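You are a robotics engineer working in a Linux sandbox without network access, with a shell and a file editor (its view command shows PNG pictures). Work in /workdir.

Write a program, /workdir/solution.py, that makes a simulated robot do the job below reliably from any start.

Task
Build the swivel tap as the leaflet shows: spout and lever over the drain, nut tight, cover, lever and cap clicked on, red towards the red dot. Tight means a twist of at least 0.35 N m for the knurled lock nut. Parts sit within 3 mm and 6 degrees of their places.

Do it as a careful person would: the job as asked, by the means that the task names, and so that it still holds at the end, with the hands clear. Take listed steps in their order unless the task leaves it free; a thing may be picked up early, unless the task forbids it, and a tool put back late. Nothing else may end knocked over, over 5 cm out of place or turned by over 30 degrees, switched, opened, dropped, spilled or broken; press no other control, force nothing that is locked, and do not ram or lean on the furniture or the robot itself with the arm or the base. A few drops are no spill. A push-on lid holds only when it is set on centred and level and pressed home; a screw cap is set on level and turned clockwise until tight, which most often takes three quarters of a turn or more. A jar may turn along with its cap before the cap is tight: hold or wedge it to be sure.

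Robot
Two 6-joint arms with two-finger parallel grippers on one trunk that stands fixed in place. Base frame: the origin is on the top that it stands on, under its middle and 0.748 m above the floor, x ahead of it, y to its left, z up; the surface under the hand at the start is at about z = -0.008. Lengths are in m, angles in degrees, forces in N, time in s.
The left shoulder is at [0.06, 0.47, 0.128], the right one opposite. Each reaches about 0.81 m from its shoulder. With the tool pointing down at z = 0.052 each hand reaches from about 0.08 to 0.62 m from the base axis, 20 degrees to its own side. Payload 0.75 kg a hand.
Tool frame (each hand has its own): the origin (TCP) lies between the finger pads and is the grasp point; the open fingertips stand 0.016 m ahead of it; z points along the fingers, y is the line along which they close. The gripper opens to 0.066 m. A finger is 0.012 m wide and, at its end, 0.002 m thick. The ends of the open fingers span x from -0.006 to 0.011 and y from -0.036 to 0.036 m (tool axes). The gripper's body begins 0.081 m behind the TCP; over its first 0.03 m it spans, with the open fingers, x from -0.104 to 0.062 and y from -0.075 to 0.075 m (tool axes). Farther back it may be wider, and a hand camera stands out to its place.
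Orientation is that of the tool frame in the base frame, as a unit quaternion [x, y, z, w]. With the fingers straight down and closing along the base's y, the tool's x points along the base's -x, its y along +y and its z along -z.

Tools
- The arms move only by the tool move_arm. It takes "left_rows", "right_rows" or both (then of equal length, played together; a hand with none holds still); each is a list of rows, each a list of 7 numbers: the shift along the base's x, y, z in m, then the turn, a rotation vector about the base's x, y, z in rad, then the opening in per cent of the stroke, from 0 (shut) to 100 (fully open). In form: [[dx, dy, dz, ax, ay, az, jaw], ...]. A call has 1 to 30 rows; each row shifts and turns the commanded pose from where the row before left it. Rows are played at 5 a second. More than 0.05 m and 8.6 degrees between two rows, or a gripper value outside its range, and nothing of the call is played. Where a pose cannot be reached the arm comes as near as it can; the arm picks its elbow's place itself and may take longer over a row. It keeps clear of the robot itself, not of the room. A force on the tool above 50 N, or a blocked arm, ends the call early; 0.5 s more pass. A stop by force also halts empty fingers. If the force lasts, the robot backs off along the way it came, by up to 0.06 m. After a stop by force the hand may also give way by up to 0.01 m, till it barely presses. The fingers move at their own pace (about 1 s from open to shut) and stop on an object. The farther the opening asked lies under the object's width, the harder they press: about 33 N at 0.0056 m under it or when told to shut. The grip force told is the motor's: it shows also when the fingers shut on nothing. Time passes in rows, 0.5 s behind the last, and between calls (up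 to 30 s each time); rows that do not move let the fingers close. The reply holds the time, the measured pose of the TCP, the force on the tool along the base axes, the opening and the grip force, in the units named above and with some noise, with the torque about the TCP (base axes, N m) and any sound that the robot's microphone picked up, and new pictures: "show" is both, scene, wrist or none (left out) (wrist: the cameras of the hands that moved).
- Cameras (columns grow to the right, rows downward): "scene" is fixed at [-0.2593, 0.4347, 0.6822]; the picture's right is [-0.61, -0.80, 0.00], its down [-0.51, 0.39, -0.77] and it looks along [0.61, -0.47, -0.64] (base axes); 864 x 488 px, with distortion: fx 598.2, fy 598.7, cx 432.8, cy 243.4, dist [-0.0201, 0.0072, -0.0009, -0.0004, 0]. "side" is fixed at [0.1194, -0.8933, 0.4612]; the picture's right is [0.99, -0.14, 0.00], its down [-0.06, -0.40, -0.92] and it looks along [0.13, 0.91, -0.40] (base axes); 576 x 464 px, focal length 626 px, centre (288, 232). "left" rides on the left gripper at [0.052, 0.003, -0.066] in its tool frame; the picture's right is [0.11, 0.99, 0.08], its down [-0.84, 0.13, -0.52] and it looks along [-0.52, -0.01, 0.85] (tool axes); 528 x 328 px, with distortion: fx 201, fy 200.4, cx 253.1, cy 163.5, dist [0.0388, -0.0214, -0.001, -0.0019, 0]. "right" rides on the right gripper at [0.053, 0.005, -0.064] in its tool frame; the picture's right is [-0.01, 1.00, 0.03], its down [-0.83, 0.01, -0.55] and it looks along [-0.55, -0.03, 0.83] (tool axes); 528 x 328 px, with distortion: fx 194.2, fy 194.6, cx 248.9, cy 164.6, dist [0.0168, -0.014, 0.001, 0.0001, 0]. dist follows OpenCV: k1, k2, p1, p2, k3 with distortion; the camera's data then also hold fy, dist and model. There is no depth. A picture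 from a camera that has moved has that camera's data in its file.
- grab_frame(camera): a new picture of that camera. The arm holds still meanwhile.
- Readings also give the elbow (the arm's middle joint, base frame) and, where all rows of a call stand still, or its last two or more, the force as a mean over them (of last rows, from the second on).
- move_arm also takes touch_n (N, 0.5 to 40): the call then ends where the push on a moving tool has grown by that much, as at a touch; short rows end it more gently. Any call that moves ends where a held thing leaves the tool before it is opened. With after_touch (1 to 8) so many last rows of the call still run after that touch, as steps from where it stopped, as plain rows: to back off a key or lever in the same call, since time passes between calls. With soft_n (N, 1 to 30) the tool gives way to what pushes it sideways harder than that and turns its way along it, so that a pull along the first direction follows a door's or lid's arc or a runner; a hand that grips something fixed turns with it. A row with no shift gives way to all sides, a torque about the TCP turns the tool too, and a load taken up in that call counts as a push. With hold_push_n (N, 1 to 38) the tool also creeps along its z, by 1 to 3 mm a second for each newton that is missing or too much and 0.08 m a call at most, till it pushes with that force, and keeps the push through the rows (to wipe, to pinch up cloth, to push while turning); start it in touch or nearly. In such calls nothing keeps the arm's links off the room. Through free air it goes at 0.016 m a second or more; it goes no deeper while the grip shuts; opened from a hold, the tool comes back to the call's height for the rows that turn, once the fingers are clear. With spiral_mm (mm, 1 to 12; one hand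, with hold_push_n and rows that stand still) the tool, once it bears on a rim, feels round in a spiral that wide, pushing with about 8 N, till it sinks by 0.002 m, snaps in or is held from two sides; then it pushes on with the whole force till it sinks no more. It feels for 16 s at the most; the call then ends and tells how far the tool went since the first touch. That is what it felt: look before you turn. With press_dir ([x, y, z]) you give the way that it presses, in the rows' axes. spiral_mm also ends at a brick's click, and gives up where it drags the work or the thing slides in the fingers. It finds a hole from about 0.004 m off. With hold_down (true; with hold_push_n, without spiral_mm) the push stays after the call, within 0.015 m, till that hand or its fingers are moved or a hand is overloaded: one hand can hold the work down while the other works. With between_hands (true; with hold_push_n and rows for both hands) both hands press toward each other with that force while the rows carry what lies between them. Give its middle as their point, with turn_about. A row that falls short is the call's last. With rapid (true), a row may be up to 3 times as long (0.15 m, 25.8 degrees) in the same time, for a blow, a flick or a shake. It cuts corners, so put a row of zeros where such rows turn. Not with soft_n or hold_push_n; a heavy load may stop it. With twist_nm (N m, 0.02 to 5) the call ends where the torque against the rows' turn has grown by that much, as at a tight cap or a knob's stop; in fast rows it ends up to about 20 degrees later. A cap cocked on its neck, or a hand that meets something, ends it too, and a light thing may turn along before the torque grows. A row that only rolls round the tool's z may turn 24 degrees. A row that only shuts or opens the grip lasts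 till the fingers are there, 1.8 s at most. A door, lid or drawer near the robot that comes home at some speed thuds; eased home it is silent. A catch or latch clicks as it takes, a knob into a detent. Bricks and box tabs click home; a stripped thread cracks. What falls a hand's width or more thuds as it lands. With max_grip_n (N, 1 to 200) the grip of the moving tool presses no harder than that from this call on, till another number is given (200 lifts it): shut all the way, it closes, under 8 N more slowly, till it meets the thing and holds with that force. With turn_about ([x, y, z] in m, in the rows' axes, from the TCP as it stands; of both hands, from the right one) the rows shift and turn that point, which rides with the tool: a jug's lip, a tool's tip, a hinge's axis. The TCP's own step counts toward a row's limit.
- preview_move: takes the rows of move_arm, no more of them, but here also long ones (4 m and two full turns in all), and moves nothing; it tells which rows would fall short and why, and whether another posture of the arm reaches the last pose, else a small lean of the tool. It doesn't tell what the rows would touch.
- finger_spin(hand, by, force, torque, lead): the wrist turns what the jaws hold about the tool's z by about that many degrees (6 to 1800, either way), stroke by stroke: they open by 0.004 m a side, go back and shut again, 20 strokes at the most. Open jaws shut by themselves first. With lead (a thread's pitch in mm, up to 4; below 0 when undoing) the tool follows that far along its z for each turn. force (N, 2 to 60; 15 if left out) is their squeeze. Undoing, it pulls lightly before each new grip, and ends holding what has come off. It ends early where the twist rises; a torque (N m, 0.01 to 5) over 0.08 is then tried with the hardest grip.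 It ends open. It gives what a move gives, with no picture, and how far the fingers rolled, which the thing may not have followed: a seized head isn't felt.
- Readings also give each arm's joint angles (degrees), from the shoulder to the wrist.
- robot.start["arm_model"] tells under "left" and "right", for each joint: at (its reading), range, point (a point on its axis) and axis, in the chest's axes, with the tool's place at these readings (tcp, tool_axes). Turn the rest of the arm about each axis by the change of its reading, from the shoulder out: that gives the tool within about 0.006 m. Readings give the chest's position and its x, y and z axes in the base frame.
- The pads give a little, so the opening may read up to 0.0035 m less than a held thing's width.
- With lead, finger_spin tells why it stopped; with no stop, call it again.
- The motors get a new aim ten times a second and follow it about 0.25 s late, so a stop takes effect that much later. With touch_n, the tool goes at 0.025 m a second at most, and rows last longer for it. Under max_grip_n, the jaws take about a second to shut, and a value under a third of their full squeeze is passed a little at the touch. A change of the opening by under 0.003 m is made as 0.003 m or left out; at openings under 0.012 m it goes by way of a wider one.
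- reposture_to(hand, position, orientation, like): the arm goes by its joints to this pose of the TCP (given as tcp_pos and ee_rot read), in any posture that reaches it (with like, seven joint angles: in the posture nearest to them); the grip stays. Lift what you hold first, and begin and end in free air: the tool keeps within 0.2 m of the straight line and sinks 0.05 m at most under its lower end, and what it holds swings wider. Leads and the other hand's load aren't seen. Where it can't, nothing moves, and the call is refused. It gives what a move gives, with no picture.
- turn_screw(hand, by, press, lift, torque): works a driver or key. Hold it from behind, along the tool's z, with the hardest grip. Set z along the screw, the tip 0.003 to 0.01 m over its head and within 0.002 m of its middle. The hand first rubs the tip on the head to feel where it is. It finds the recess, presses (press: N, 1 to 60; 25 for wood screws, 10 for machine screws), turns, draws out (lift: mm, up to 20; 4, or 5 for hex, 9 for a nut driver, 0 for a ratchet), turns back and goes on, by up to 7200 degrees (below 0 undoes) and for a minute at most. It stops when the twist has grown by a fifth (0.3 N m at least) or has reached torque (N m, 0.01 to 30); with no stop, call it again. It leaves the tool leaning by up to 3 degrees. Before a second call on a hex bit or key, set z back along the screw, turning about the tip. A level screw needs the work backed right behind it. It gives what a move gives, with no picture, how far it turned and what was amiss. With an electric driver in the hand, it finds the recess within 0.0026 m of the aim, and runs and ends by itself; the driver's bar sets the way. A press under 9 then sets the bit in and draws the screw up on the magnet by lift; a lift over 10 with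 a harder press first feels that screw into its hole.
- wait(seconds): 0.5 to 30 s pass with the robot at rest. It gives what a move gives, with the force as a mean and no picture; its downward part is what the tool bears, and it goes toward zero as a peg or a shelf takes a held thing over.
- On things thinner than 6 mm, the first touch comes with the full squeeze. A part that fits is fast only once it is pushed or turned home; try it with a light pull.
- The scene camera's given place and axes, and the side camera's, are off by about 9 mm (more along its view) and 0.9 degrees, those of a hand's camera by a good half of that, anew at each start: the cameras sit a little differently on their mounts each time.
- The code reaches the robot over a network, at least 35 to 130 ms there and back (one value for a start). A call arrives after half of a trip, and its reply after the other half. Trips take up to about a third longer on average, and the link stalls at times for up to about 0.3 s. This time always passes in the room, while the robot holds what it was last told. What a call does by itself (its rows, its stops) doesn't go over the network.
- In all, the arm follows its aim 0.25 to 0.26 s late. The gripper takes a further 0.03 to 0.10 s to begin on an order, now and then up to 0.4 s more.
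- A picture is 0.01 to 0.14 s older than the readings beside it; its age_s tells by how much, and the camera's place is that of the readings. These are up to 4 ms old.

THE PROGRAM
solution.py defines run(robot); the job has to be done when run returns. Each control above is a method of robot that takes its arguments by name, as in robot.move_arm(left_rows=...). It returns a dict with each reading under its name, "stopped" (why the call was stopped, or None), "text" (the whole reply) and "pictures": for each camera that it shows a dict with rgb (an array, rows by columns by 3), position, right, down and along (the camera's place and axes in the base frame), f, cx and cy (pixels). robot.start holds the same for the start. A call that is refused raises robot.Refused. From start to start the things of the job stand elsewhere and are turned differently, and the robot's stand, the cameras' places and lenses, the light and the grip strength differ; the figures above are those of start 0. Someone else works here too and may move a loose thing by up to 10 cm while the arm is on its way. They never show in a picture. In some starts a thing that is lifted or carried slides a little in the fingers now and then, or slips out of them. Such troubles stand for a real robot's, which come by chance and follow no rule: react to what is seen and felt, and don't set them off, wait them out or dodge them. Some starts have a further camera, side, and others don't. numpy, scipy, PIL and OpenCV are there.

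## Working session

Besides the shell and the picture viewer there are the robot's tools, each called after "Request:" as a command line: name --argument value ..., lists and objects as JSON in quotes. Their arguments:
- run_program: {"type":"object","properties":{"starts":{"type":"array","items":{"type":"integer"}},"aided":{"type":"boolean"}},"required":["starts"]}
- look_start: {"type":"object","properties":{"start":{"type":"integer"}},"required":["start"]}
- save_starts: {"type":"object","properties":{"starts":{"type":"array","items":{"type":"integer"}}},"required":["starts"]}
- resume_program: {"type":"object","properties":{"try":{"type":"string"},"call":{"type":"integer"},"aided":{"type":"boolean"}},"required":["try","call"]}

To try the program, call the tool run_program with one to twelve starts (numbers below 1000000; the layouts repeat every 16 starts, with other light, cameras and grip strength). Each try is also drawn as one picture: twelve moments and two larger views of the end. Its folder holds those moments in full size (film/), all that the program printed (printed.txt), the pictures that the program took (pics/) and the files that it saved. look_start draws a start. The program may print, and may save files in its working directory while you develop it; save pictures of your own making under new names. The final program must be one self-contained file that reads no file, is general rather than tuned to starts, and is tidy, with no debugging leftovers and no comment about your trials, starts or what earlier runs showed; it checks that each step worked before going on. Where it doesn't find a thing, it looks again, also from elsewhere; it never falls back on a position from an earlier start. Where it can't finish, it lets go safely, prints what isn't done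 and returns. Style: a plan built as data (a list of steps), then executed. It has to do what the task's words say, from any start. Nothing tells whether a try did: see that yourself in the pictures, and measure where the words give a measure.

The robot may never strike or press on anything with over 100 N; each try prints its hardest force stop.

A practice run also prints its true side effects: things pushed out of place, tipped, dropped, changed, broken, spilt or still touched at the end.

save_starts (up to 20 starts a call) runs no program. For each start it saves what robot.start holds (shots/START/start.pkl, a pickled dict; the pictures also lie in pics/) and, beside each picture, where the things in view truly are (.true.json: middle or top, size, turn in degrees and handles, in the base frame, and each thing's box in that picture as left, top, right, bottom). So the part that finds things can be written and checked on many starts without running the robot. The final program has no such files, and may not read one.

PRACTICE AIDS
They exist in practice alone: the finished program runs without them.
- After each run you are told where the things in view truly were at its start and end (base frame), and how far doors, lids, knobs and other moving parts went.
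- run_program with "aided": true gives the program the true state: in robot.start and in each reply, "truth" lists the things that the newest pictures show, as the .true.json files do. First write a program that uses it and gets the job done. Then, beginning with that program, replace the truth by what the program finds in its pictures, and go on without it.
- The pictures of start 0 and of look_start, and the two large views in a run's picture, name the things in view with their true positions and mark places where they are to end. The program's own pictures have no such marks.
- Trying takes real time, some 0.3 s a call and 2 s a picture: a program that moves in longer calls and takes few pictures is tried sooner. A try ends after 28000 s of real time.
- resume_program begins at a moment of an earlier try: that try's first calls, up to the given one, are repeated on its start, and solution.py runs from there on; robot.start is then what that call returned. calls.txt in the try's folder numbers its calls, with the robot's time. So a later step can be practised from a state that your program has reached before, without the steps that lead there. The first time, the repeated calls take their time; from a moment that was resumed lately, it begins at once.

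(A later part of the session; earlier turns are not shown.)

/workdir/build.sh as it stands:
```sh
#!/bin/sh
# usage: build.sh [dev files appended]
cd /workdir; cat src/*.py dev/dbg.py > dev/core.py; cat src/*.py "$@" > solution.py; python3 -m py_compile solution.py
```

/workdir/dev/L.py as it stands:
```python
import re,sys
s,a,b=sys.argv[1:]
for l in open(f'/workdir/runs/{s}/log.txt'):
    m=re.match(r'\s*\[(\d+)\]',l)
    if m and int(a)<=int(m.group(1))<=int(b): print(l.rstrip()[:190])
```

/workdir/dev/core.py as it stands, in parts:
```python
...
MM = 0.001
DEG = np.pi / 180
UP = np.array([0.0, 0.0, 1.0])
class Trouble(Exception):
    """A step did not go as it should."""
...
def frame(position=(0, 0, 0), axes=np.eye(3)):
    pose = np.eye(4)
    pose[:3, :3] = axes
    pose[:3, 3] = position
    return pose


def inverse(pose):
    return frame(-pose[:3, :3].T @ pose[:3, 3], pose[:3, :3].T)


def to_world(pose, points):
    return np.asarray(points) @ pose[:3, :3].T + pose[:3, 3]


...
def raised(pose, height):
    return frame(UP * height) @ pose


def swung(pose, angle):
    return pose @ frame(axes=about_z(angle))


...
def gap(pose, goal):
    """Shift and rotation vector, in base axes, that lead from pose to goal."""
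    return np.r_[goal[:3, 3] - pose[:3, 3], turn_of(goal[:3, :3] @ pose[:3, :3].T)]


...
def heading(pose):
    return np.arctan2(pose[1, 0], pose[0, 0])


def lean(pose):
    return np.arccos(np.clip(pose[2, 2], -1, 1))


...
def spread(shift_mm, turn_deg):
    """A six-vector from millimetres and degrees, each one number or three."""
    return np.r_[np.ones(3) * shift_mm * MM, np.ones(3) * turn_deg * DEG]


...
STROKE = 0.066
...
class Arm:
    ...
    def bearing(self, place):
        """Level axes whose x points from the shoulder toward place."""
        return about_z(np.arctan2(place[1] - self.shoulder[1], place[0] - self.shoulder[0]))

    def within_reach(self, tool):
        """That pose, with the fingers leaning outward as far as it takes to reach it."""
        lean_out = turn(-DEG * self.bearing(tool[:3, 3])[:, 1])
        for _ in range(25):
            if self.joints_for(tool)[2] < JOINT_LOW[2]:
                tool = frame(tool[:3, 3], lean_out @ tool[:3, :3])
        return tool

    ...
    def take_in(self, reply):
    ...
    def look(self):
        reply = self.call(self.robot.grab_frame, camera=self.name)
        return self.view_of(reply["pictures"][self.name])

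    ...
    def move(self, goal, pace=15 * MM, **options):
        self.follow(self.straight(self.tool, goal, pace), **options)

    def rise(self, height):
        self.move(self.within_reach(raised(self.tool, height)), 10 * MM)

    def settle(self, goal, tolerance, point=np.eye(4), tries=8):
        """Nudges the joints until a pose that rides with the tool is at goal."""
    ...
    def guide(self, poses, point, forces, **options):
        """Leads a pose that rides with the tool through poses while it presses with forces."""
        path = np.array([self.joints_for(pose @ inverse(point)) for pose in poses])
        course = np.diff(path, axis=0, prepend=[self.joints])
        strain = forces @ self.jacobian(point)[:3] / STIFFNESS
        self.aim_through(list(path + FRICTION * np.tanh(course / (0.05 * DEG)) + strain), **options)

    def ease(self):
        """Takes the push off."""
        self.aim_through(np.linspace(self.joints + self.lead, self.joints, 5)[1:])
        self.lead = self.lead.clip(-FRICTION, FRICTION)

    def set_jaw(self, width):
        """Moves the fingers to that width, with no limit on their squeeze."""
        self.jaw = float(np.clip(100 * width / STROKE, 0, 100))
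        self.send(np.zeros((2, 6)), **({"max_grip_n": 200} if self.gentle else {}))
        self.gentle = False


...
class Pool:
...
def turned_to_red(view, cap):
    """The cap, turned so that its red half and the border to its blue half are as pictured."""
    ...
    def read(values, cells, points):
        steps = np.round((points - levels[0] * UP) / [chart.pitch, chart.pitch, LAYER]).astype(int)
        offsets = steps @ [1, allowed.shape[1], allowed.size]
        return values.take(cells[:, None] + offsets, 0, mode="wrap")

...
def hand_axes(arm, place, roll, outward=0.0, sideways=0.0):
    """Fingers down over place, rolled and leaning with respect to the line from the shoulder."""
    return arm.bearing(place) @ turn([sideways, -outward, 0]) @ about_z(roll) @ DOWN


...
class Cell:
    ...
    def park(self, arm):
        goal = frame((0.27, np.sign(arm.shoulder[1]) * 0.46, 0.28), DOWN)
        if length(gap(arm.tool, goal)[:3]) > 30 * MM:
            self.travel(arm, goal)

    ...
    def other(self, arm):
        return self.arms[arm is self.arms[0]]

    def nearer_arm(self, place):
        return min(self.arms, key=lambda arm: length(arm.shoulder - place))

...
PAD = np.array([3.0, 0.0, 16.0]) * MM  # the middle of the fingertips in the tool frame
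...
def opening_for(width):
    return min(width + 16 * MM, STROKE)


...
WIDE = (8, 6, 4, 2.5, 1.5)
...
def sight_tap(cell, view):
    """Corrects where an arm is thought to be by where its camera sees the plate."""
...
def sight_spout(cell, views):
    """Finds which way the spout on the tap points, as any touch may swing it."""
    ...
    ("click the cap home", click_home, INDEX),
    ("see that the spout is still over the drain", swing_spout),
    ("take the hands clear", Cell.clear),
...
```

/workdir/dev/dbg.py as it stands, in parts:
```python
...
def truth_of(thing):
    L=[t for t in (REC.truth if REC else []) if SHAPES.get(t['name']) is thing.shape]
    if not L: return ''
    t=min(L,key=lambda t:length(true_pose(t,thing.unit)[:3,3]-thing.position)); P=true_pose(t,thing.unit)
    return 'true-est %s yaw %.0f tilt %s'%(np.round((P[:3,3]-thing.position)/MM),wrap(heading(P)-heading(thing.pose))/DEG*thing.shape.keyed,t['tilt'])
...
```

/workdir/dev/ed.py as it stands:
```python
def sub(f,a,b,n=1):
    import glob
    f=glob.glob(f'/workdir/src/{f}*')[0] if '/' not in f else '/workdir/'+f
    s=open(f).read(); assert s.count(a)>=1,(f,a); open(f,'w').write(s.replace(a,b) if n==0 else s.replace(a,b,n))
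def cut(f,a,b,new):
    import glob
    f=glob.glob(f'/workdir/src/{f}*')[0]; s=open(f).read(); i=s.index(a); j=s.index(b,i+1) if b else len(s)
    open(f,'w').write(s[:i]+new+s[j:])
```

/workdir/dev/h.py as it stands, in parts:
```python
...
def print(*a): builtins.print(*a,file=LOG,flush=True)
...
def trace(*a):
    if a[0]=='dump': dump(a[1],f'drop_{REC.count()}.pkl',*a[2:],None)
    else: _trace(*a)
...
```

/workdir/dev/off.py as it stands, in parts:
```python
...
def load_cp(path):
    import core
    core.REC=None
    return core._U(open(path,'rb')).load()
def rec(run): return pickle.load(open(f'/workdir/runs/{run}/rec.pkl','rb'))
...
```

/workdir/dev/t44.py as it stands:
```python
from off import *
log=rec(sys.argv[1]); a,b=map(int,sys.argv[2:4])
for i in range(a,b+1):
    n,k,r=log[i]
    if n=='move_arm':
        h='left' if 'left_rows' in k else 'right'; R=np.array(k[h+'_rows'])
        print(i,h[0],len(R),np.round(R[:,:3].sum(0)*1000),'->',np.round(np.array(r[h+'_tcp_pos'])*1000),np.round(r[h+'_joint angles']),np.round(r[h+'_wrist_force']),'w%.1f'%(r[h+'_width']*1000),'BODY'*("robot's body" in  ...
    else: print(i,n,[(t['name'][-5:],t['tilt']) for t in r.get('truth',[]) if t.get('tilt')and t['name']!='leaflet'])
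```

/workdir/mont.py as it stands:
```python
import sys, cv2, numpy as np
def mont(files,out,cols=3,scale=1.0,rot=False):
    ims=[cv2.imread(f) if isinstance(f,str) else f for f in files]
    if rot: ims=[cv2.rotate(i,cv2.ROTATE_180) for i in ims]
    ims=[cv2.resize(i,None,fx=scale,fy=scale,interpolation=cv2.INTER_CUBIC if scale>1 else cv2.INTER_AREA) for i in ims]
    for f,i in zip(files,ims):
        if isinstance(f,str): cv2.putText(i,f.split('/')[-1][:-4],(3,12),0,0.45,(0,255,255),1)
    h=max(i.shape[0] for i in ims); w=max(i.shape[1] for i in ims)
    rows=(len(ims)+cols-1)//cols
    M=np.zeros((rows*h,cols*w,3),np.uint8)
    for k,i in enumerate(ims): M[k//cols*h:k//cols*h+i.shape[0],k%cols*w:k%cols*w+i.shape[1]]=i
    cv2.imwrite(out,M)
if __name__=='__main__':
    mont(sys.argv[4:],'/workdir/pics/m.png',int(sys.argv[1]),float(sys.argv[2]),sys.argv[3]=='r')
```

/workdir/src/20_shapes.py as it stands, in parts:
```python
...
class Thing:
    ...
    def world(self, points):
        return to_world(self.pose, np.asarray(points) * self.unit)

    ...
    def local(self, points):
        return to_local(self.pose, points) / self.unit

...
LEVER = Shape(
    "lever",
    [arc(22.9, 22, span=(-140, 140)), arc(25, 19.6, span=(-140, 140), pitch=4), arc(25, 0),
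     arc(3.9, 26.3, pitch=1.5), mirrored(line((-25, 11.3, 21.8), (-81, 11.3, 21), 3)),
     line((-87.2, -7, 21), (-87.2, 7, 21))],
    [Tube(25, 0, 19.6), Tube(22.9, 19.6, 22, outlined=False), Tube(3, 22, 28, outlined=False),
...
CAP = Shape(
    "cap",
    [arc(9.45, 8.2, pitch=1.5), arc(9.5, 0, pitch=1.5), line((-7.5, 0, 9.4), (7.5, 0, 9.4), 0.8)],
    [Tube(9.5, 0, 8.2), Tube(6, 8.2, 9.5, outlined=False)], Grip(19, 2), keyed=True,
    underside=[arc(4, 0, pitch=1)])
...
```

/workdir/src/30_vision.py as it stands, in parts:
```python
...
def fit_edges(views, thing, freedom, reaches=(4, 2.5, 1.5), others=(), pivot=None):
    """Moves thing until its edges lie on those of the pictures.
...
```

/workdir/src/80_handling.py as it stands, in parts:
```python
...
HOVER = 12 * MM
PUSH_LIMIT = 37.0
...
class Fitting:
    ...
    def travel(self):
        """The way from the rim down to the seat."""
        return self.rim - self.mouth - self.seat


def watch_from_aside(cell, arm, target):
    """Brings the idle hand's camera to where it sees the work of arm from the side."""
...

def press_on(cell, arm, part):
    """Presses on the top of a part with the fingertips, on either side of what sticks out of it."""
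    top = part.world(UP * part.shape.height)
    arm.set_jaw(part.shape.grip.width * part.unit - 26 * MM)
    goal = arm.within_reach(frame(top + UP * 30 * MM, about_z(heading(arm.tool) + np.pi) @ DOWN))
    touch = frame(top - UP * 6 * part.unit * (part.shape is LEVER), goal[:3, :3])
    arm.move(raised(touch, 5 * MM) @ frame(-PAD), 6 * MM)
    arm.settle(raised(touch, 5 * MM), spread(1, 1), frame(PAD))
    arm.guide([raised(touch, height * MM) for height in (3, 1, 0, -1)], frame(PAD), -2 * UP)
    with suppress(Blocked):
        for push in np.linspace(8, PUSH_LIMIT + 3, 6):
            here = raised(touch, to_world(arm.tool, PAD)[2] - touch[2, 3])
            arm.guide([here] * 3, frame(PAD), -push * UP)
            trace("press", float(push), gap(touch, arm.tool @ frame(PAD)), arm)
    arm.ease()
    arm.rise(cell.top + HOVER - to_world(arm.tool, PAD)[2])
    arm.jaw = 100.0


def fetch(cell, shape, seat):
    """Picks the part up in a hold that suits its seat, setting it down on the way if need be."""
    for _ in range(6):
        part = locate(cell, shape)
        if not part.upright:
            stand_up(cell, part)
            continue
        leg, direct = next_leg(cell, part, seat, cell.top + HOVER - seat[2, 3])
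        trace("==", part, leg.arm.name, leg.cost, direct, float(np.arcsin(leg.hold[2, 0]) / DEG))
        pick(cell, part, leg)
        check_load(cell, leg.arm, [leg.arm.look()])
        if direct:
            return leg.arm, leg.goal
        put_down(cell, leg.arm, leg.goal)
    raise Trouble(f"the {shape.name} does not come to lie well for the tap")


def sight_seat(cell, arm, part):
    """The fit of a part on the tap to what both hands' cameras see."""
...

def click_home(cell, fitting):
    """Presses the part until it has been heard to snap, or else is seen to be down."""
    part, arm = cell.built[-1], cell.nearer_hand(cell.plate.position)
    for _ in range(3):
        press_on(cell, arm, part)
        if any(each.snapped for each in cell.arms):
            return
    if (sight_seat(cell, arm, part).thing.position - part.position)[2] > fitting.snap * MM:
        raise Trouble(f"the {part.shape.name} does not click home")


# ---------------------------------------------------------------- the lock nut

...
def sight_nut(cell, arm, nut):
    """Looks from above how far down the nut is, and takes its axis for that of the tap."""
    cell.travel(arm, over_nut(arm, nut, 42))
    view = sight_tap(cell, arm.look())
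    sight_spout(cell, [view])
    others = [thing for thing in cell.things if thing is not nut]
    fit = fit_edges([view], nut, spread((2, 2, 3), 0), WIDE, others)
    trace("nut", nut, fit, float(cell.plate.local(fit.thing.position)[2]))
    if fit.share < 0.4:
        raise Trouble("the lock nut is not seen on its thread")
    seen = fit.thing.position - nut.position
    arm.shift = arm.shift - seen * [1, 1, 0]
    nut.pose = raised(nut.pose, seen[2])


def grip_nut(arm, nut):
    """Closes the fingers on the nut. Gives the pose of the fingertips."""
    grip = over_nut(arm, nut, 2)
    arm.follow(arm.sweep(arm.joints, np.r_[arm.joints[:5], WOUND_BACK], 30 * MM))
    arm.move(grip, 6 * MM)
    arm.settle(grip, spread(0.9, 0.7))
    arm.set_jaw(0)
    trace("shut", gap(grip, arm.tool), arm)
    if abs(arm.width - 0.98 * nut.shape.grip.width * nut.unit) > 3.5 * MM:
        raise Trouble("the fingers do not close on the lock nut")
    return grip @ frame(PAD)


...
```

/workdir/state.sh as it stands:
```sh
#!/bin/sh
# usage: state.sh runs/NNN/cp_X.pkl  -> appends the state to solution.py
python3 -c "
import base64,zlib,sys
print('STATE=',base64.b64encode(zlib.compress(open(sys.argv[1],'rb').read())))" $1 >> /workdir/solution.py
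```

```bash
cd /workdir/dev; cat > t56.py <<'EOF'
from off import *
from core import *
import re
for d in sorted(glob.glob('../runs/0[345]*')):
    run_=d[8:]
    f=d+'/log.txt' if os.path.exists(d+'/log.txt') else d+'/printed.txt'
    if not os.path.exists(f) or not os.path.exists(d+'/rec.pkl') or int(run_[:3])<int(sys.argv[1]): continue
    txt=open(f).read(); ns=[int(n) for n in re.findall(r'^\[(\d+)\] press 8',txt,re.M)]
    cps=sorted(int(f.split('_')[-1][:-4]) for f in glob.glob(d+'/cp_*.pkl'))
    if not ns or not cps: continue
    log=rec(run_); n0=cps[0] if len(log)<max(ns) else 0
    try: cell=load_cp(f'{d}/cp_{cps[-1]}.pkl')[0]
    except Exception as e: continue
    o=[]; L=txt.split('\n')
    for k,l in enumerate(L):
        if m:=re.match(r'\[\d+\] == (cover|lever|cap) (\w).* True (\S+)',l): o.append(f'| {m[1]} {m[2]}{m[3]}')
        if 'heard: snap' in l:
            m=re.match(r'\[\d+\] (\w+) (\S+)',L[k+1]); o.append(f'SNAP({m[1][0]}{m[2][:4]})' if m else 'SNAP?')
        if 'heard: pop' in l: o.append('POP')
        if m:=re.match(r'\[(\d+)\] press 40 \[(\S+) (\S+) (\S+)',l):
            n=int(m[1]); a=cell.arms['right_rows' in log[n-n0][1]]; a.take_in(log[n-n0][2])
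            o.append(f'{a.name[0]}{180-lean(a.tool)/DEG:.0f}°z{m[4]}')
    print(run_[:3],run_[9:],' '.join(o)[:170])
EOF
python3 t56.py 34
```

```text
034 1 | cover r-30 SNAP? POP | cover l-20 | cover l-20 SNAP(d37) l0°z0.3 | lever l0 SNAP(d28) l0°z1.1 | cap l0 SNAP(d19.2) l0°z-0.6
034 3 | cover r0 SNAP(d5.37) r0°z-0.6 | lever r0 SNAP(d19) r0°z0.3 | cap r0 SNAP(d28.5) r0°z-1.1
034 4 | cover l-20 SNAP(d16.2) l0°z0.6 | lever l-10 SNAP(p33.6) l2°z0.8 | cap l-10 SNAP(d34.3) l2°z-0.7
037 11 | cover l0 SNAP(d13.5) l0°z0.7 | lever l0 SNAP(d19) l0°z1.5 | cap l-20 SNAP(d10.5) l0°z0.3
037 12 | cover r0 SNAP(d10) r0°z0.2 | lever l-10 SNAP(d37) l7°z2.1 | cap r0 SNAP(d22.5) r0°z-0.5
037 13 | cover r0 SNAP(d1.38) r0°z0.1 | lever r0 SNAP(d19.9) r0°z2.9 | cap r0 SNAP(d9.71) r0°z-0.6
037 15 | cover r-20 SNAP(p27.2) r10°z0.3 | lever l0 SNAP(d31.2) l0°z0.8 | cap r-20 SNAP(d4.5) r14°z0.1
037 6 | cover l0 SNAP(d26) l0°z-1.1 | lever l0 SNAP(p33.6) l0°z0.4 | cap l0 SNAP(d14.1) l0°z-0.7
037 7 | cover r-10 SNAP(d7.22) r2°z0.2 | lever r10 SNAP(d37) r6°z2.2 | cap r-10 SNAP(d16.6) r7°z0.6
037 8 | cover r10 SNAP(d31.1) r1°z-0.6 | lever r-10 SNAP(p27.2) r3°z1.1 | cap r10 SNAP(d16.5) r4°z-1.7
037 9 | cover l-10 SNAP(d18) l0°z0.5 | lever l0 | lever l0 | lever l0 SNAP(d31) l0°z1.0 | cap r-20 SNAP(d31.5) r15°z0.6
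046 112 | cover r-30 SNAP(d22) r19°z2.0 | lever r-30 | lever r-30 SNAP(d19.4) r23°z5.2 | cap r-30 SNAP(d34.5) r25°z1.4
046 114 | cover r0 SNAP(d29.8) r0°z0.4 | lever r0 | lever r0 POP | lever r0 SNAP(d28.2) r0°z0.8 | cap r-20 SNAP(d4.35) r0°z-1.2
046 201 | cover l-10 SNAP(d1) l0°z-0.7 | lever l0 SNAP(d22) l0°z0.2 | cap r-20 SNAP(d4.5) r13°z0.3
046 203 | cover l0 SNAP(d1) l0°z0.1 | lever l0 SNAP(d23.1) l0°z1.1 | cap l-20 SNAP(p33.6) l0°z-0.0
046 205 | cover r0 SNAP(d16.2) r0°z0.4 | lever r0 SNAP(p27.2) r0°z0.7 | cap r0 SNAP(p33.6) r0°z-0.5
046 207 | cover r-20 SNAP(p27.2) r10°z0.9 | lever l0 SNAP(d23.6) l0°z0.7 | cap r-20 SNAP(d4.5) r14°z0.6
047 114 | cover r0 SNAP(d35.8) r0°z0.0 | lever r0 | lever r0 SNAP(d28.4) r0°z1.2 | cap r-20 SNAP(d4.21) r0°z-0.7
048 304 | cover r-30 SNAP(p33.6) r20°z2.4 | lever r-30 SNAP(d22.7) r23°z6.0 | cap r-30 r24°z2.5 r23°z1.4 r24°z2.5
048 305 | cover r-30 SNAP(d23.4) r21°z2.0 | lever l0 SNAP(p27.2) l0°z1.5 | cap l0 SNAP(p27.2) l0°z-0.6
048 307 | cover r0 SNAP(d4.68) r0°z-0.0 | lever r-10 SNAP(d30.5) r0°z0.9 | cap r10 SNAP(p14.4) r1°z-1.1
048 308 | cover l-20 SNAP(d4.09) l0°z-0.6 | lever l-10 | lever l-10 | lever l0 SNAP(p33.6) l2°z0.6 | cap l-10 SNAP(p20.8) l2°z-0.6
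048 309 | cover r10 SNAP(d1.17) r7°z1.3 | lever r10 | lever r-20 | lever r-20 r9°z2.1 r9°z3.1 r9°z2.2 r9°z2.6 r9°z2.6 r9°z2.6 r9°z3.3 r9°z3.0 r9°z3.3 r9°z3.3 r9°z2.6 r9°z3.5 r9°z
048 310 | cover l0 SNAP(d7) l0°z-0.7 | lever l0 SNAP(d25.3) l0°z0.9 | cap l0 SNAP(d23) l0°z-1.1
048 311 | cover r10 SNAP(d16.3) r2°z0.0 | lever r10 SNAP(p33.6) r5°z1.2 | cap r10 SNAP(d16.5) r7°z-0.4
048 312 | cover r20 SNAP(d5.08) r0°z-0.4 | lever r-10 SNAP(p20.8) r2°z1.1 | cap r10 SNAP(d10.3) r4°z-0.9
```

```bash
cd /workdir/dev; for a in "309 205 236" "309 505 525" "311 215 240"; do set -- $a; python3 L.py 048_start$1 $2 $3 | grep -v " tap \|  own\|swing\|TRUE\|measure" | cut -c1-140; python3 t44.py 048_start$1 $(($3-9)) $(($3-1)) | grep " r " | tail -2 | cut -c1-130; done
```

```text
[215] closed [0.3 0.5 0.5 | 0.1 -0.0 -0.1] r w18.2 g33 F[-4. -3. -1.]
[217] load cartridge [-0.4 -0.3 -0.3 | -0.1 0.0 -0.2] 0.79/132 lean 0.6 true-est [-1. -2.  1.] yaw 2 tilt 1 r w18.2 g33 F[-2. -2. -1.]
[219] posts 22 0.258
[223] load cartridge [-0.1 -0.2 0.0 | -0.1 0.1 0.5] 0.73/297 lean 0.3 true-est [-2. -2.  0.] yaw 1 tilt 0 r w18.2 g33 F[ -8. -11.  -4.]
[227] over [1.0 1.5 5.0 | 6.5 -4.2 0.2] r w18.2 g33 F[-2. -2. -2.]
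[228] touch [2.0 1.7 -0.4 | 6.7 -4.4 -0.2] r w18.2 g33 F[5. 8. 4.]
[229] slid [-0.2 -1.3 -2.1 | 6.6 -4.3 -0.2] r w18.2 g34 F[ 7. 12.  1.]
[230] level [-2.3 -4.0 -2.1 | -0.5 0.1 -0.3] r w18.2 g33 F[ -6. -11.  -3.]
[231] in [-1.4 -2.4 -2.0 | -0.3 0.3 -0.2] r w18.2 g32 F[1. 2. 7.]
[234]   firm cartridge [0.3 -0.7 -0.6 | 0.0 -0.2 2.7] 0.53/292 lean 0.4 true-est [-2. -1. -1.] yaw -3 tilt 6
[234] load cartridge [2.0 3.4 -0.1 | 4.6 -2.7 -1.5] 0.78/282 lean 5.5 true-est [-3. -5. -1.] yaw 1 tilt 6 r w18.2 g33 F[ -6. -10.  -4.]
231 r 4 [1. 2. 3.] -> [369.  12. 145.] [58. 42.  0. 41. -0. 88. -6.] [1. 2. 7.] w18.2 
232 r 5 [ 1.  2. 12.] -> [371.  15. 156.] [58. 44.  0. 37. -0. 91. -6.] [ -6. -10.  -4.] w18.2 
[506] == lever right 3.47 True 10
[515] closed [0.8 0.3 0.1 | 0.4 -0.4 -0.2] r w46.1 g33 F[0. 1. 0.]
[517]   firm lever [0.7 0.7 -2.2 | 0.0 0.1 -0.2] 0.55/119 lean 1.0 true-est [-5. -2.  2.] yaw 0 tilt 1
[517] load lever [-1.9 -0.5 1.9 | 0.0 -0.1 -0.2] 0.77/117 lean 0.9 true-est [-3. -1. -2.] yaw 0 tilt 1 r w46.1 g33 F[ 1.  1. -2.]
[519] posts 22 0.277
[523]   firm lever [-1.1 -0.7 -0.7 | 0.0 -0.1 -4.4] 0.40/229 lean 0.5 true-est [-0. -2. -6.] yaw 2 tilt 5
[523] load lever [1.6 2.4 2.9 | 4.8 -7.2 -1.5] 0.59/234 lean 8.3 true-est [ -3.  -5. -10.] yaw -1 tilt 5 r w45.8 g32 F[-4. -5. -5.]
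518 r 30 [ 28. 101. 166.] -> [362. -72. 199.] [ 53.  31.   0.  51.  -1.  99. -70.] [ -6. -10.  -7.] w45.8 
519 r 23 [  1.  80. -36.] -> [364.   8. 154.] [  60.   43.    0.   39.   -6.   92. -154.] [-4. -5. -5.] w45.8 
[221] closed [-0.5 -0.7 -0.4 | -0.1 0.2 -0.2] r w18.7 g34 F[-1. -1.  1.]
[223] load cartridge [0.1 0.4 0.4 | -0.0 0.0 1.1] 0.76/121 lean 0.7 true-est [-1.  5.  1.] yaw 1 tilt 0 r w18.7 g33 F[-0. -2. -2.]
[224] posts 20 0.256
[228] load cartridge [-0.1 -0.3 0.4 | 0.0 0.0 -0.3] 0.74/260 lean 0.3 true-est [-3.  4.  1.] yaw 2 tilt 1 r w18.7 g34 F[ 1.  2. -1.]
[231] over [1.4 2.5 3.7 | 7.3 -3.7 -0.2] r w18.7 g32 F[ 4. 10.  2.]
[232] touch [-1.0 2.1 1.4 | 7.2 -3.1 0.4] r w18.7 g33 F[1. 4. 2.]
[233] slid [-1.5 -2.4 -1.5 | 7.0 -3.3 0.2] r w18.7 g33 F[ 5. 13.  2.]
[234] level [-2.9 -5.1 -1.8 | -0.5 0.3 0.2] r w18.7 g33 F[-4. -8. -3.]
[235] in [-1.9 -3.0 -2.1 | -0.2 0.2 0.2] r w18.7 g33 F[2. 3. 4.]
[238]   firm cartridge [-0.2 -0.3 -0.4 | -0.1 -0.1 2.0] 0.49/262 lean 0.2 true-est [-2.  6. -1.] yaw -1 tilt 9
[238] load cartridge [2.7 6.0 0.3 | 8.1 -3.7 -0.4] 0.72/252 lean 8.8 true-est [-5. -0. -1.] yaw 2 tilt 9 r w18.7 g33 F[-4. -8. -5.]
235 r 4 [1. 2. 2.] -> [290.  44. 152.] [65. 36.  0. 51.  2. 82. -0.] [2. 3. 4.] w18.7 
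236 r 5 [ 1.  2. 16.] -> [291.  45. 161.] [65. 37.  0. 49.  2. 84. -0.] [-4. -8. -5.] w18.7 
```

```bash
cd /workdir/dev && cat > /tmp/e5.py <<'EOF'
from ed import *
cut('80','def press_on','def fetch','')
s=open('/workdir/src/80_handling.py').read()
i=s.index('def click_home'); j=s.index('# ---------------------------------------------------------------- the lock nut')
open('/workdir/src/80_handling.py','w').write(s[:i])
open('/workdir/src/85_nut.py','w').write(s[j:])
open('/workdir/src/82_click.py','w').write('''# ---------------------------------------------------------------- clicking parts home

PRESS_SPOTS = [(0, 0), (2.5, 0), (-2.5, 0), (0, 2), (0, -2)]  # outward and sideways of the axis


def upright_over(arm, place):
    """The tool with its fingertips at place, as upright as the arm gets it there."""
    tool = arm.within_reach(frame(place + UP * PAD[2], hand_axes(arm, place, 0)))
    return frame(place, tool[:3, :3]) @ frame(-PAD)


def sight_top(cell, arm, part, depth):
    """The topmost part as seen from above, its height free by depth. Centres the arm on it."""
    view = sight_tap(cell, arm.look())
    sight_spout(cell, [view])
    others = [thing for thing in cell.things if thing is not part]
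    fit = fit_edges([view], part, spread((2, 2, depth), 0), WIDE, others)
    trace("top", part, fit, float(cell.plate.local(fit.thing.position)[2]))
    if fit.share < 0.3:
        raise Trouble(f"the {part.shape.name} is not seen on the tap")
    arm.shift = arm.shift - (fit.thing.position - part.position) * [1, 1, 0]
    return turned_to_red(view, fit.thing) if part.shape is CAP else fit.thing


def come_over(cell, part):
    """Brings the hand that can stand upright there over a part. Gives the arm and what it sees."""
    arm = cell.nearer_arm(part.position)
    cell.park(cell.other(arm))
    cell.travel(arm, upright_over(arm, part.position * [1, 1, 0] + UP * (cell.top + 15 * MM)))
    return arm, sight_top(cell, arm, part, 0.7)


def press_on(cell, arm, part, spot):
    """Presses on the top of a part with the fingertips, on either side of what sticks out of it."""
    place = part.world(UP * (part.shape.height - 6 * (part.shape is LEVER)))
    axes = upright_over(arm, place + UP * 8 * MM)[:3, :3]
    lower_corner = (axes[:, 2] * [1, 1, 0] * 25 * MM).clip(-3 * MM, 3 * MM)
    touch = frame(place + lower_corner + arm.bearing(place) @ (*spot, 0) * MM, axes)
    arm.set_jaw(part.shape.grip.width * part.unit - 26 * MM)
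    arm.move(raised(touch, 8 * MM) @ frame(-PAD), 6 * MM)
    arm.settle(raised(touch, 8 * MM), spread((0.9, 0.9, 3.5), 1), frame(PAD))
    arm.guide([raised(touch, height * MM) for height in (6, 4, 2, 1, 0, -1)], frame(PAD), -2 * UP)
    with suppress(Blocked):
        for push in np.linspace(8, PUSH_LIMIT + 3, 6):
            here = raised(touch, to_world(arm.tool, PAD)[2] - touch[2, 3])
            arm.guide([here] * 3, frame(PAD), -push * UP)
            trace("press", float(push), gap(touch, arm.tool @ frame(PAD)), arm)
    arm.ease()
    arm.rise(cell.top + HOVER - to_world(arm.tool, PAD)[2])
    arm.set_jaw(STROKE)


def click_home(cell, fitting):
    """Presses the part until it has been heard to snap, or else is seen to be down."""
    part = cell.built[-1]
    for spot in PRESS_SPOTS:
        arm, _ = come_over(cell, part)
        press_on(cell, arm, part, spot)
        if any(each.snapped for each in cell.arms):
            return
    watch_from_aside(cell, arm, part.middle)
    if (sight_seat(cell, arm, part).thing.position - part.position)[2] > fitting.snap * MM / 2:
        raise Trouble(f"the {part.shape.name} does not click home")


def turn_cap(cell):
    """Looks whether the cap's red half faces the red dot, and turns it there if not."""
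    cap = cell.built[-1]
    for _ in range(4):
        arm, seen = come_over(cell, cap)
        miss = heading(inverse(cap.pose) @ seen.pose)
        trace("cap", float(miss / DEG), truth_of(cap))
        if abs(miss) < 2.5 * DEG:
            return
        grip = upright_over(arm, cap.world(UP * 3)) @ frame(PAD)
        arm.jaw = 100 * opening_for(CAP.grip.width * cap.unit) / STROKE
        arm.move(grip @ frame(-PAD), 6 * MM)
        arm.settle(grip, spread((0.8, 0.8, 1.5), 1), frame(PAD))
        arm.set_jaw(0)
        tips = arm.tool @ frame(PAD)
        arm.move(swung(tips, miss) @ frame(-PAD))
        trace("turned", gap(tips, arm.tool @ frame(PAD)), arm, arm.torque)
        arm.set_jaw(STROKE)
    raise Trouble("the cap's red half does not face the red dot")


''')
cut('85','    view = sight_tap(cell, arm.look())','def grip_nut','''    seen = sight_top(cell, arm, nut, 3)
    nut.pose = raised(nut.pose, (seen.position - nut.position)[2])


''')
sub('85','Looks from above how far down the nut is, and takes its axis for that of the tap.','Looks from above how far down the nut is.')
sub('90','''    ("see that the spout is still''','''    ("see that red is still towards the red dot", turn_cap),
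    ("see that the spout is still''')
EOF
PYTHONPATH=. python3 /tmp/e5.py; cd ..; ls runs/048_start308/ runs/048_start309 runs/048_start304 | grep "cp_[56]"; ./build.sh dev/dbg.py dev/h.py; grep checkpoint runs/048_start308/log.txt | tail -3
```

```text
cp_515.pkl
cp_571.pkl
cp_619.pkl
cp_624.pkl
cp_68.pkl
cp_547.pkl
cp_562.pkl
cp_599.pkl
cp_619.pkl
cp_623.pkl
cp_65.pkl
cp_506.pkl
cp_627.pkl
cp_66.pkl
checkpoint 599 13
checkpoint 619 14
checkpoint 623 15
```

```bash
cd /workdir; ./state.sh runs/048_start308/cp_619.pkl
```

```text
(no output)
```

Request:
resume_program --try "048_start308" --call 619 --aided true

```text
start 308: the program ran to its end; ended at 1683 s after 274 calls; force stops 0; side effects: none; picture: runs/049_start308/film.png
truly, at the start (base frame, m): slide ring middle [0.157, -0.034, 0.001], turned 33.0 degrees; chrome spout middle [0.234, 0.309, 0.016], turned 168.0 degrees; slide ring middle [0.319, 0.325, 0.001], turned 128.0 degrees; tap cartridge middle [0.478, 0.081, 0.025], turned 133.0 degrees; knurled lock nut middle [0.375, -0.282, 0.004], turned -115.0 degrees; dome cover middle [0.322, -0.098, 0.008], turned -18.0 degrees; tap lever middle [0.402, 0.156, 0.01], turned -36.0 degrees; index cap middle [0.139, -0.089, 0.001], turned -19.0 degrees; leaflet middle [0.658, -0.009, 0.138], turned -92.0 degrees
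truly, at the end (base frame, m): slide ring middle [0.403, 0.044, 0.088], turned -123.0 degrees; chrome spout middle [0.353, 0.048, 0.065], turned -95.0 degrees; slide ring middle [0.404, 0.043, 0.043], turned -118.0 degrees; tap cartridge middle [0.402, 0.044, 0.102], turned -97.0 degrees; knurled lock nut middle [0.403, 0.044, 0.103], turned -179.0 degrees; dome cover middle [0.403, 0.044, 0.103], turned 6.0 degrees; tap lever middle [0.374, 0.047, 0.13], turned -96.0 degrees; index cap middle [0.403, 0.043, 0.143], turned -90.0 degrees
truly, parts that move: plumbing toolbox lid turns from 0 (shut) to 105 (open) degrees: -0 at the start, -0 to -0 on the way, -0 at the end
TROUBLE 659 the cap's red half does not face the red dot
TROUBLE 700 the cap's red half does not face the red dot
TROUBLE 756 the cap's red half does not face the red dot
TROUBLE 801 the cap's red half does not face the red dot
TROUBLE 834 the cap's red half does not face the red dot
TROUBLE 884 the cap's red half does not face the red dot
GAVE UP see that red is still towards the red dot
calls 892 t 302
   TRUE ring z36.4, spout z42.8 a0 t1, cartridge z73.8 a-2, ring z84.5, cover z93.1, nut z97.4, lever z119.8 a-1, cap z143.4 a5
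```

```bash
cd /workdir; cat runs/049*/log.txt | cut -c1-150 | sed 's/TRUE.*lever/TRUE/'
```

```text
checkpoint 619 14
[622] tap left plate [-0.4 0.3 -0.6 | -0.0 0.0 -0.0] 0.95/75 lean 0.0 
[622] swing spout [0.0 0.2 -0.4 | -0.0 0.0 0.4] 0.74/19 lean 0.0  -0.301
[622] top cap [0.8 -1.0 -1.9 | 0.0 0.0 0.0] 0.69/61 lean 0.0 true-est [-1.  4.  2.] yaw 6 tilt 0 141
[622] cap 5.63 true-est [0. 3. 0.] yaw 6 tilt 0
[625] turned [-0.4 0.2 0.1 | 0.2 0.1 -5.4] l w16.6 g31 F[ 0. -2. -0.] [-0.01 -0.01  0.18]
[628] tap left plate [-0.8 0.6 0.1 | -0.0 -0.0 -0.0] 0.94/88 lean 0.0 
[628] swing spout [0.0 0.4 -0.5 | -0.0 0.0 0.3] 0.82/22 lean 0.0  0.0555
[628] top cap [1.4 -1.2 -2.1 | 0.0 0.0 0.0] 0.69/61 lean 0.0 true-est [-1.  5.  2.] yaw 6 tilt 0 141
[628] cap 5.61 true-est [0. 3. 0.] yaw 6 tilt 0
[636] turned [-0.2 -0.1 0.0 | -0.1 0.3 -5.4] l w16.7 g31 F[-8.  8. -4.] [-0.24 -0.17  0.13]
[639] tap left plate [-1.3 1.6 0.0 | -0.0 0.0 -0.0] 0.90/86 lean 0.0 
[639] swing spout [0.0 0.2 -0.4 | -0.0 -0.0 -0.1] 0.86/21 lean 0.0  0.316
[639] top cap [1.0 -1.1 -2.0 | 0.0 0.0 0.0] 0.56/61 lean 0.0 true-est [-1.  5.  2.] yaw 5 tilt 0 141
[639] cap 5.28 true-est [0. 3. 0.] yaw 5 tilt 0
[650] turned [-0.3 0.1 0.2 | -0.0 0.2 -4.9] l w16.6 g31 F[-3.  2.  0.] [0.02 0.   0.19]
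[653] tap left plate [-1.1 1.1 0.2 | -0.0 -0.0 -0.0] 0.91/75 lean 0.0 
[653] swing spout [-0.0 -0.2 0.0 | 0.0 -0.0 -0.9] 1.00/18 lean 0.0  0.216
[653] top cap [1.4 -1.2 -1.8 | 0.0 0.0 0.0] 0.56/82 lean 0.0 true-est [-1.  4.  2.] yaw 5 tilt 0 141
[653] cap 5.4 true-est [0. 2. 0.] yaw 5 tilt 0
[658] turned [-0.5 0.1 0.0 | 0.0 0.0 -5.1] l w16.7 g31 F[-8.  9. -2.] [-0.15 -0.1   0.13]
TROUBLE 659 the cap's red half does not face the red dot
[667] tap left plate [-1.5 1.1 0.1 | -0.0 0.0 -0.0] 0.88/74 lean 0.0 
[667] swing spout [0.0 0.1 0.1 | -0.0 0.0 0.5] 0.71/17 lean 0.0  -0.68
[667] top cap [1.4 -1.0 -1.7 | 0.0 0.0 0.0] 0.65/82 lean 0.0 true-est [-1.  4.  2.] yaw 5 tilt 0 141
[667] cap 5.18 true-est [0. 3. 0.] yaw 5 tilt 0
[677] turned [-0.6 0.3 0.0 | -0.0 0.2 -4.7] l w16.6 g31 F[-9. 10. -7.] [-0.25 -0.11  0.17]
[680] tap left plate [-1.2 1.0 -0.4 | -0.0 -0.0 -0.0] 0.91/80 lean 0.0 
[680] swing spout [-0.0 -0.2 0.1 | 0.0 -0.0 -0.5] 0.85/20 lean 0.0  -0.207
[680] top cap [1.5 -1.1 -2.1 | 0.0 0.0 0.0] 0.69/61 lean 0.0 true-est [-1.  5.  2.] yaw 5 tilt 0 141
[680] cap 5.29 true-est [0. 3. 0.] yaw 5 tilt 0
[684] turned [0.2 -0.5 0.0 | -0.5 0.0 -5.0] l w16.6 g31 F[ 1. -2.  6.] [0.13 0.04 0.21]
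[687] tap left plate [-1.7 1.0 0.3 | -0.0 0.0 -0.0] 0.94/78 lean 0.0 
[687] swing spout [-0.0 -0.2 0.3 | 0.0 -0.0 0.0] 0.84/19 lean 0.0  -0.71
[687] top cap [1.6 -1.2 -2.3 | 0.0 0.0 0.0] 0.62/61 lean 0.0 true-est [-2.  5.  2.] yaw 5 tilt 0 141
[687] cap 5.64 true-est [0. 3. 0.] yaw 5 tilt 0
[691] turned [-0.0 -0.0 0.2 | -0.1 -0.2 -5.6] l w16.6 g31 F[-7.  8. -1.] [-0.07 -0.03  0.1 ]
[694] tap left plate [-1.5 0.8 -0.2 | 0.0 -0.0 -0.0] 0.91/74 lean 0.0 
[694] swing spout [0.0 0.2 0.1 | -0.0 0.0 0.4] 0.76/17 lean 0.0  -0.679
[694] top cap [1.6 -1.0 -1.9 | 0.0 0.0 0.0] 0.59/61 lean 0.0 true-est [-2.  4.  2.] yaw 5 tilt 0 141
[694] cap 5.6 true-est [0. 3. 0.] yaw 5 tilt 0
[699] turned [-0.7 0.3 0.2 | 0.2 0.2 -5.4] l w16.6 g31 F[-4.  3.  0.] [0.03 0.06 0.21]
TROUBLE 700 the cap's red half does not face the red dot
[708] tap left plate [-1.6 1.3 0.2 | -0.0 0.0 -0.0] 0.93/80 lean 0.0 
[708] swing spout [-0.0 -0.2 0.2 | 0.0 -0.0 -0.5] 0.90/20 lean 0.0  -0.299
[708] top cap [1.4 -1.0 -1.8 | 0.0 0.0 0.0] 0.65/82 lean 0.0 true-est [-1.  3.  2.] yaw 5 tilt 0 141
[708] cap 4.8 true-est [0. 2. 0.] yaw 5 tilt 0
[719] turned [-0.3 0.3 -0.0 | -0.1 -0.3 -4.3] l w16.6 g31 F[ 6. -7.  3.] [0.   0.05 0.18]
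[722] tap left plate [-1.7 1.0 -0.0 | -0.0 0.0 -0.0] 0.90/80 lean 0.0 
[722] swing spout [-0.0 -0.1 0.3 | 0.0 0.0 0.2] 0.79/19 lean 0.0  -0.813
[722] top cap [1.4 -1.1 -2.1 | 0.0 0.0 0.0] 0.66/61 lean 0.0 true-est [-1.  4.  2.] yaw 5 tilt 0 141
[722] cap 5.01 true-est [0. 2. 0.] yaw 5 tilt 0
[730] turned [-0.3 -0.3 0.1 | 0.1 0.0 -4.7] l w16.2 g31 F[-2.  2.  1.] [-0.01  0.03  0.21]
[733] tap left plate [-1.0 1.5 -0.2 | -0.0 -0.0 0.0] 0.93/81 lean 0.0 
[733] swing spout [-0.0 -0.3 0.2 | 0.0 -0.0 -0.2] 0.85/20 lean 0.0  -0.591
[733] top cap [1.6 -1.2 -1.9 | 0.0 0.0 0.0] 0.62/61 lean 0.0 true-est [-2.  4.  2.] yaw 5 tilt 0 141
[733] cap 5.23 true-est [0. 2. 0.] yaw 5 tilt 0
[744] turned [-0.2 0.1 -0.0 | 0.1 -0.1 -5.0] l w16.1 g31 F[-9. 12.  0.] [-0.13 -0.01  0.16]
[747] tap left plate [-1.7 0.7 0.1 | 0.0 -0.0 0.0] 0.92/73 lean 0.0 
[747] swing spout [-0.0 -0.3 0.4 | 0.0 -0.0 -0.2] 0.94/17 lean 0.0  -0.754
[747] top cap [1.5 -1.4 -2.5 | 0.0 0.0 0.0] 0.67/61 lean 0.0 true-est [-2.  4.  3.] yaw 5 tilt 0 140
[747] cap 5.23 true-est [0. 2. 0.] yaw 5 tilt 0
[755] turned [-0.4 0.3 0.3 | 0.0 0.0 -4.9] l w16.6 g31 F[-8.  9. -2.] [-0.15 -0.13  0.2 ]
TROUBLE 756 the cap's red half does not face the red dot
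[764] tap left plate [-1.7 1.6 -0.0 | -0.0 0.0 -0.0] 0.91/82 lean 0.0 
[764] swing spout [-0.0 -0.2 0.0 | 0.0 -0.0 0.2] 0.85/20 lean 0.0  -0.916
[764] top cap [1.4 -1.0 -1.9 | 0.0 0.0 0.0] 0.69/61 lean 0.0 true-est [-1.  4.  2.] yaw 5 tilt 0 141
[764] cap 4.35 true-est [0. 2. 0.] yaw 5 tilt 0
[773] turned [-0.1 -0.1 0.1 | 0.1 -0.1 -4.3] l w16.6 g31 F[-5.  6. -0.] [-0.02 -0.01  0.2 ]
[776] tap left plate [-1.4 1.3 0.0 | -0.0 0.0 -0.0] 0.90/78 lean 0.0 
[776] swing spout [0.0 0.1 0.1 | -0.0 0.0 0.5] 0.68/19 lean 0.0  -0.71
[776] top cap [1.5 -1.2 -2.0 | 0.0 0.0 0.0] 0.66/61 lean 0.0 true-est [-1.  4.  2.] yaw 5 tilt 0 141
[776] cap 5.11 true-est [0. 2. 0.] yaw 5 tilt 0
[780] turned [0.2 -0.4 -0.0 | -0.1 -0.1 -4.8] l w16.1 g31 F[-8.  9. -0.] [-0.07 -0.06  0.16]
[783] tap left plate [-1.7 1.1 0.0 | 0.0 -0.0 0.0] 0.92/76 lean 0.0 
[783] swing spout [-0.0 -0.2 0.2 | 0.0 -0.0 -0.5] 0.94/17 lean 0.0  -0.222
[783] top cap [1.5 -1.3 -2.4 | 0.0 0.0 0.0] 0.67/61 lean 0.0 true-est [-2.  4.  3.] yaw 5 tilt 0 141
[783] cap 5.16 true-est [0. 2. 0.] yaw 5 tilt 0
[786] turned [-0.6 0.1 0.1 | -0.1 -0.2 -5.0] l w16.6 g32 F[ 1. -1.  1.] [-0.13 -0.04  0.21]
[789] tap left plate [-1.3 1.2 -0.1 | -0.0 0.0 -0.0] 0.93/81 lean 0.0 
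[789] swing spout [-0.0 -0.3 0.5 | 0.0 -0.0 -0.1] 0.90/21 lean 0.0  -0.768
[789] top cap [1.5 -1.0 -1.5 | 0.0 0.0 0.0] 0.65/82 lean 0.0 true-est [-1.  3.  2.] yaw 5 tilt 0 142
[789] cap 4.88 true-est [0. 2. 0.] yaw 5 tilt 0
[800] turned [0.1 -0.3 -0.0 | -0.3 -0.3 -4.7] l w16.1 g31 F[-8. 10. -2.] [-0.15 -0.09  0.15]
TROUBLE 801 the cap's red half does not face the red dot
[809] tap left plate [-1.4 1.2 0.3 | -0.0 0.0 -0.0] 0.93/84 lean 0.0 
[809] swing spout [0.0 0.2 -0.1 | -0.0 0.0 1.0] 0.86/21 lean 0.0  -0.903
[809] top cap [1.6 -1.0 -1.6 | 0.0 0.0 0.0] 0.62/82 lean 0.0 true-est [-2.  4.  2.] yaw 5 tilt 0 141
[809] cap 4.88 true-est [0. 2. 0.] yaw 5 tilt 0
[812] turned [-0.6 0.2 0.3 | 0.1 0.1 -4.8] l w16.6 g31 F[-3.  1.  0.] [-0.08 -0.03  0.1 ]
[815] tap left plate [-1.6 0.9 -0.1 | -0.0 -0.0 0.0] 0.92/78 lean 0.0 
[815] swing spout [0.0 0.3 -0.3 | -0.0 0.0 -2.9] 0.82/17 lean 0.0  0.0907
[815] top cap [0.9 -1.0 -1.8 | 0.0 0.0 0.0] 0.59/81 lean 0.0 true-est [-1.  4.  2.] yaw 5 tilt 0 141
[815] cap 5.27 true-est [0. 2. 0.] yaw 5 tilt 0
[819] turned [0.3 -0.6 -0.2 | -0.3 -0.3 -4.6] l w16.6 g31 F[-8. 11. -1.] [-0.11 -0.09  0.24]
[822] tap left plate [-1.1 0.9 -0.1 | 0.0 -0.0 -0.0] 0.92/72 lean 0.0 
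[822] swing spout [0.0 0.3 -0.4 | -0.0 0.0 -0.2] 0.93/15 lean 0.0  -2.82
[822] top cap [1.1 -0.9 -1.8 | 0.0 0.0 0.0] 0.66/61 lean 0.0 true-est [-1.  3.  2.] yaw 5 tilt 0 141
[822] cap 4.9 true-est [0. 2. 0.] yaw 5 tilt 0
[826] turned [0.1 -0.3 0.0 | -0.3 -0.1 -4.6] l w16.6 g32 F[ 6. -8.  5.] [0.04 0.11 0.19]
[829] tap left plate [-0.9 1.2 -0.4 | 0.0 -0.0 0.0] 0.92/73 lean 0.0 
[829] swing spout [0.0 0.3 -0.5 | -0.0 0.0 0.1] 0.75/16 lean 0.0  -2.99
[829] top cap [1.4 -1.3 -2.0 | 0.0 0.0 0.0] 0.62/61 lean 0.0 true-est [-1.  4.  2.] yaw 5 tilt 0 141
[829] cap 4.66 true-est [0. 2. 0.] yaw 5 tilt 0
[833] turned [0.4 -0.4 -0.1 | -0.1 0.0 -4.2] l w16.6 g31 F[-8. 10. -1.] [-0.17 -0.12  0.24]
TROUBLE 834 the cap's red half does not face the red dot
[842] tap left plate [-1.6 0.9 0.3 | -0.0 0.0 -0.0] 0.93/76 lean 0.0 
[842] swing spout [0.1 0.5 -0.2 | -0.0 0.0 0.4] 0.83/18 lean 0.0  -2.92
[842] top cap [1.6 -1.1 -1.9 | 0.0 0.0 0.0] 0.60/82 lean 0.0 true-est [-2.  4.  2.] yaw 5 tilt 0 141
[842] cap 4.26 true-est [0. 2. 0.] yaw 5 tilt 0
[853] turned [0.1 -0.4 -0.0 | -0.2 -0.2 -4.1] l w16.0 g32 F[-4.  5.  1.] [-0.12  0.02  0.16]
[856] tap left plate [-1.5 1.5 1.5 | 0.0 -0.0 0.0] 0.91/77 lean 0.0 
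[856] swing spout [-0.0 -0.3 0.4 | 0.0 -0.0 1.6] 0.95/19 lean 0.0  -2.54
[856] top cap [1.4 -1.4 -2.0 | 0.0 0.0 0.0] 0.62/82 lean 0.0 true-est [-1.  4.  2.] yaw 5 tilt 0 141
[856] cap 4.81 true-est [0. 2. 0.] yaw 5 tilt 0
[863] turned [-0.1 -0.4 -0.2 | -0.2 -0.1 -4.3] l w16.6 g30 F[ 4. -7.  9.] [0.15 0.16 0.28]
[866] tap left plate [-1.4 1.2 -1.4 | 0.0 -0.0 -0.0] 0.91/78 lean 0.0 
[866] swing spout [0.0 0.1 -0.0 | -0.0 0.0 0.7] 0.63/19 lean 0.0  -0.888
[866] top cap [1.4 -1.1 -1.8 | 0.0 0.0 0.0] 0.66/82 lean 0.0 true-est [-1.  4.  2.] yaw 5 tilt 0 141
[866] cap 4.52 true-est [0. 2. 0.] yaw 5 tilt 0
[873] turned [-0.4 0.1 0.1 | -0.1 0.3 -4.4] l w16.6 g31 F[ 3. -3.  0.] [ 0.09 -0.03  0.12]
[876] tap left plate [-1.2 1.2 -0.1 | -0.0 0.0 -0.0] 0.86/80 lean 0.0 
[876] swing spout [0.0 0.3 -0.6 | -0.0 0.0 -2.7] 0.89/18 lean 0.0  -0.191
[876] top cap [1.5 -1.2 -2.2 | 0.0 0.0 0.0] 0.70/61 lean 0.0 true-est [-1.  4.  2.] yaw 5 tilt 0 141
[876] cap 4.84 true-est [0. 2. 0.] yaw 5 tilt 0
[883] turned [-0.1 0.0 0.1 | -0.0 -0.0 -4.5] l w16.6 g32 F[ 1. -2. -0.] [-0.02  0.1   0.23]
TROUBLE 884 the cap's red half does not face the red dot
GAVE UP see that red is still towards the red dot
calls 892 t 302
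   TRUE z119.8 a-1, cap z143.4 a5
```

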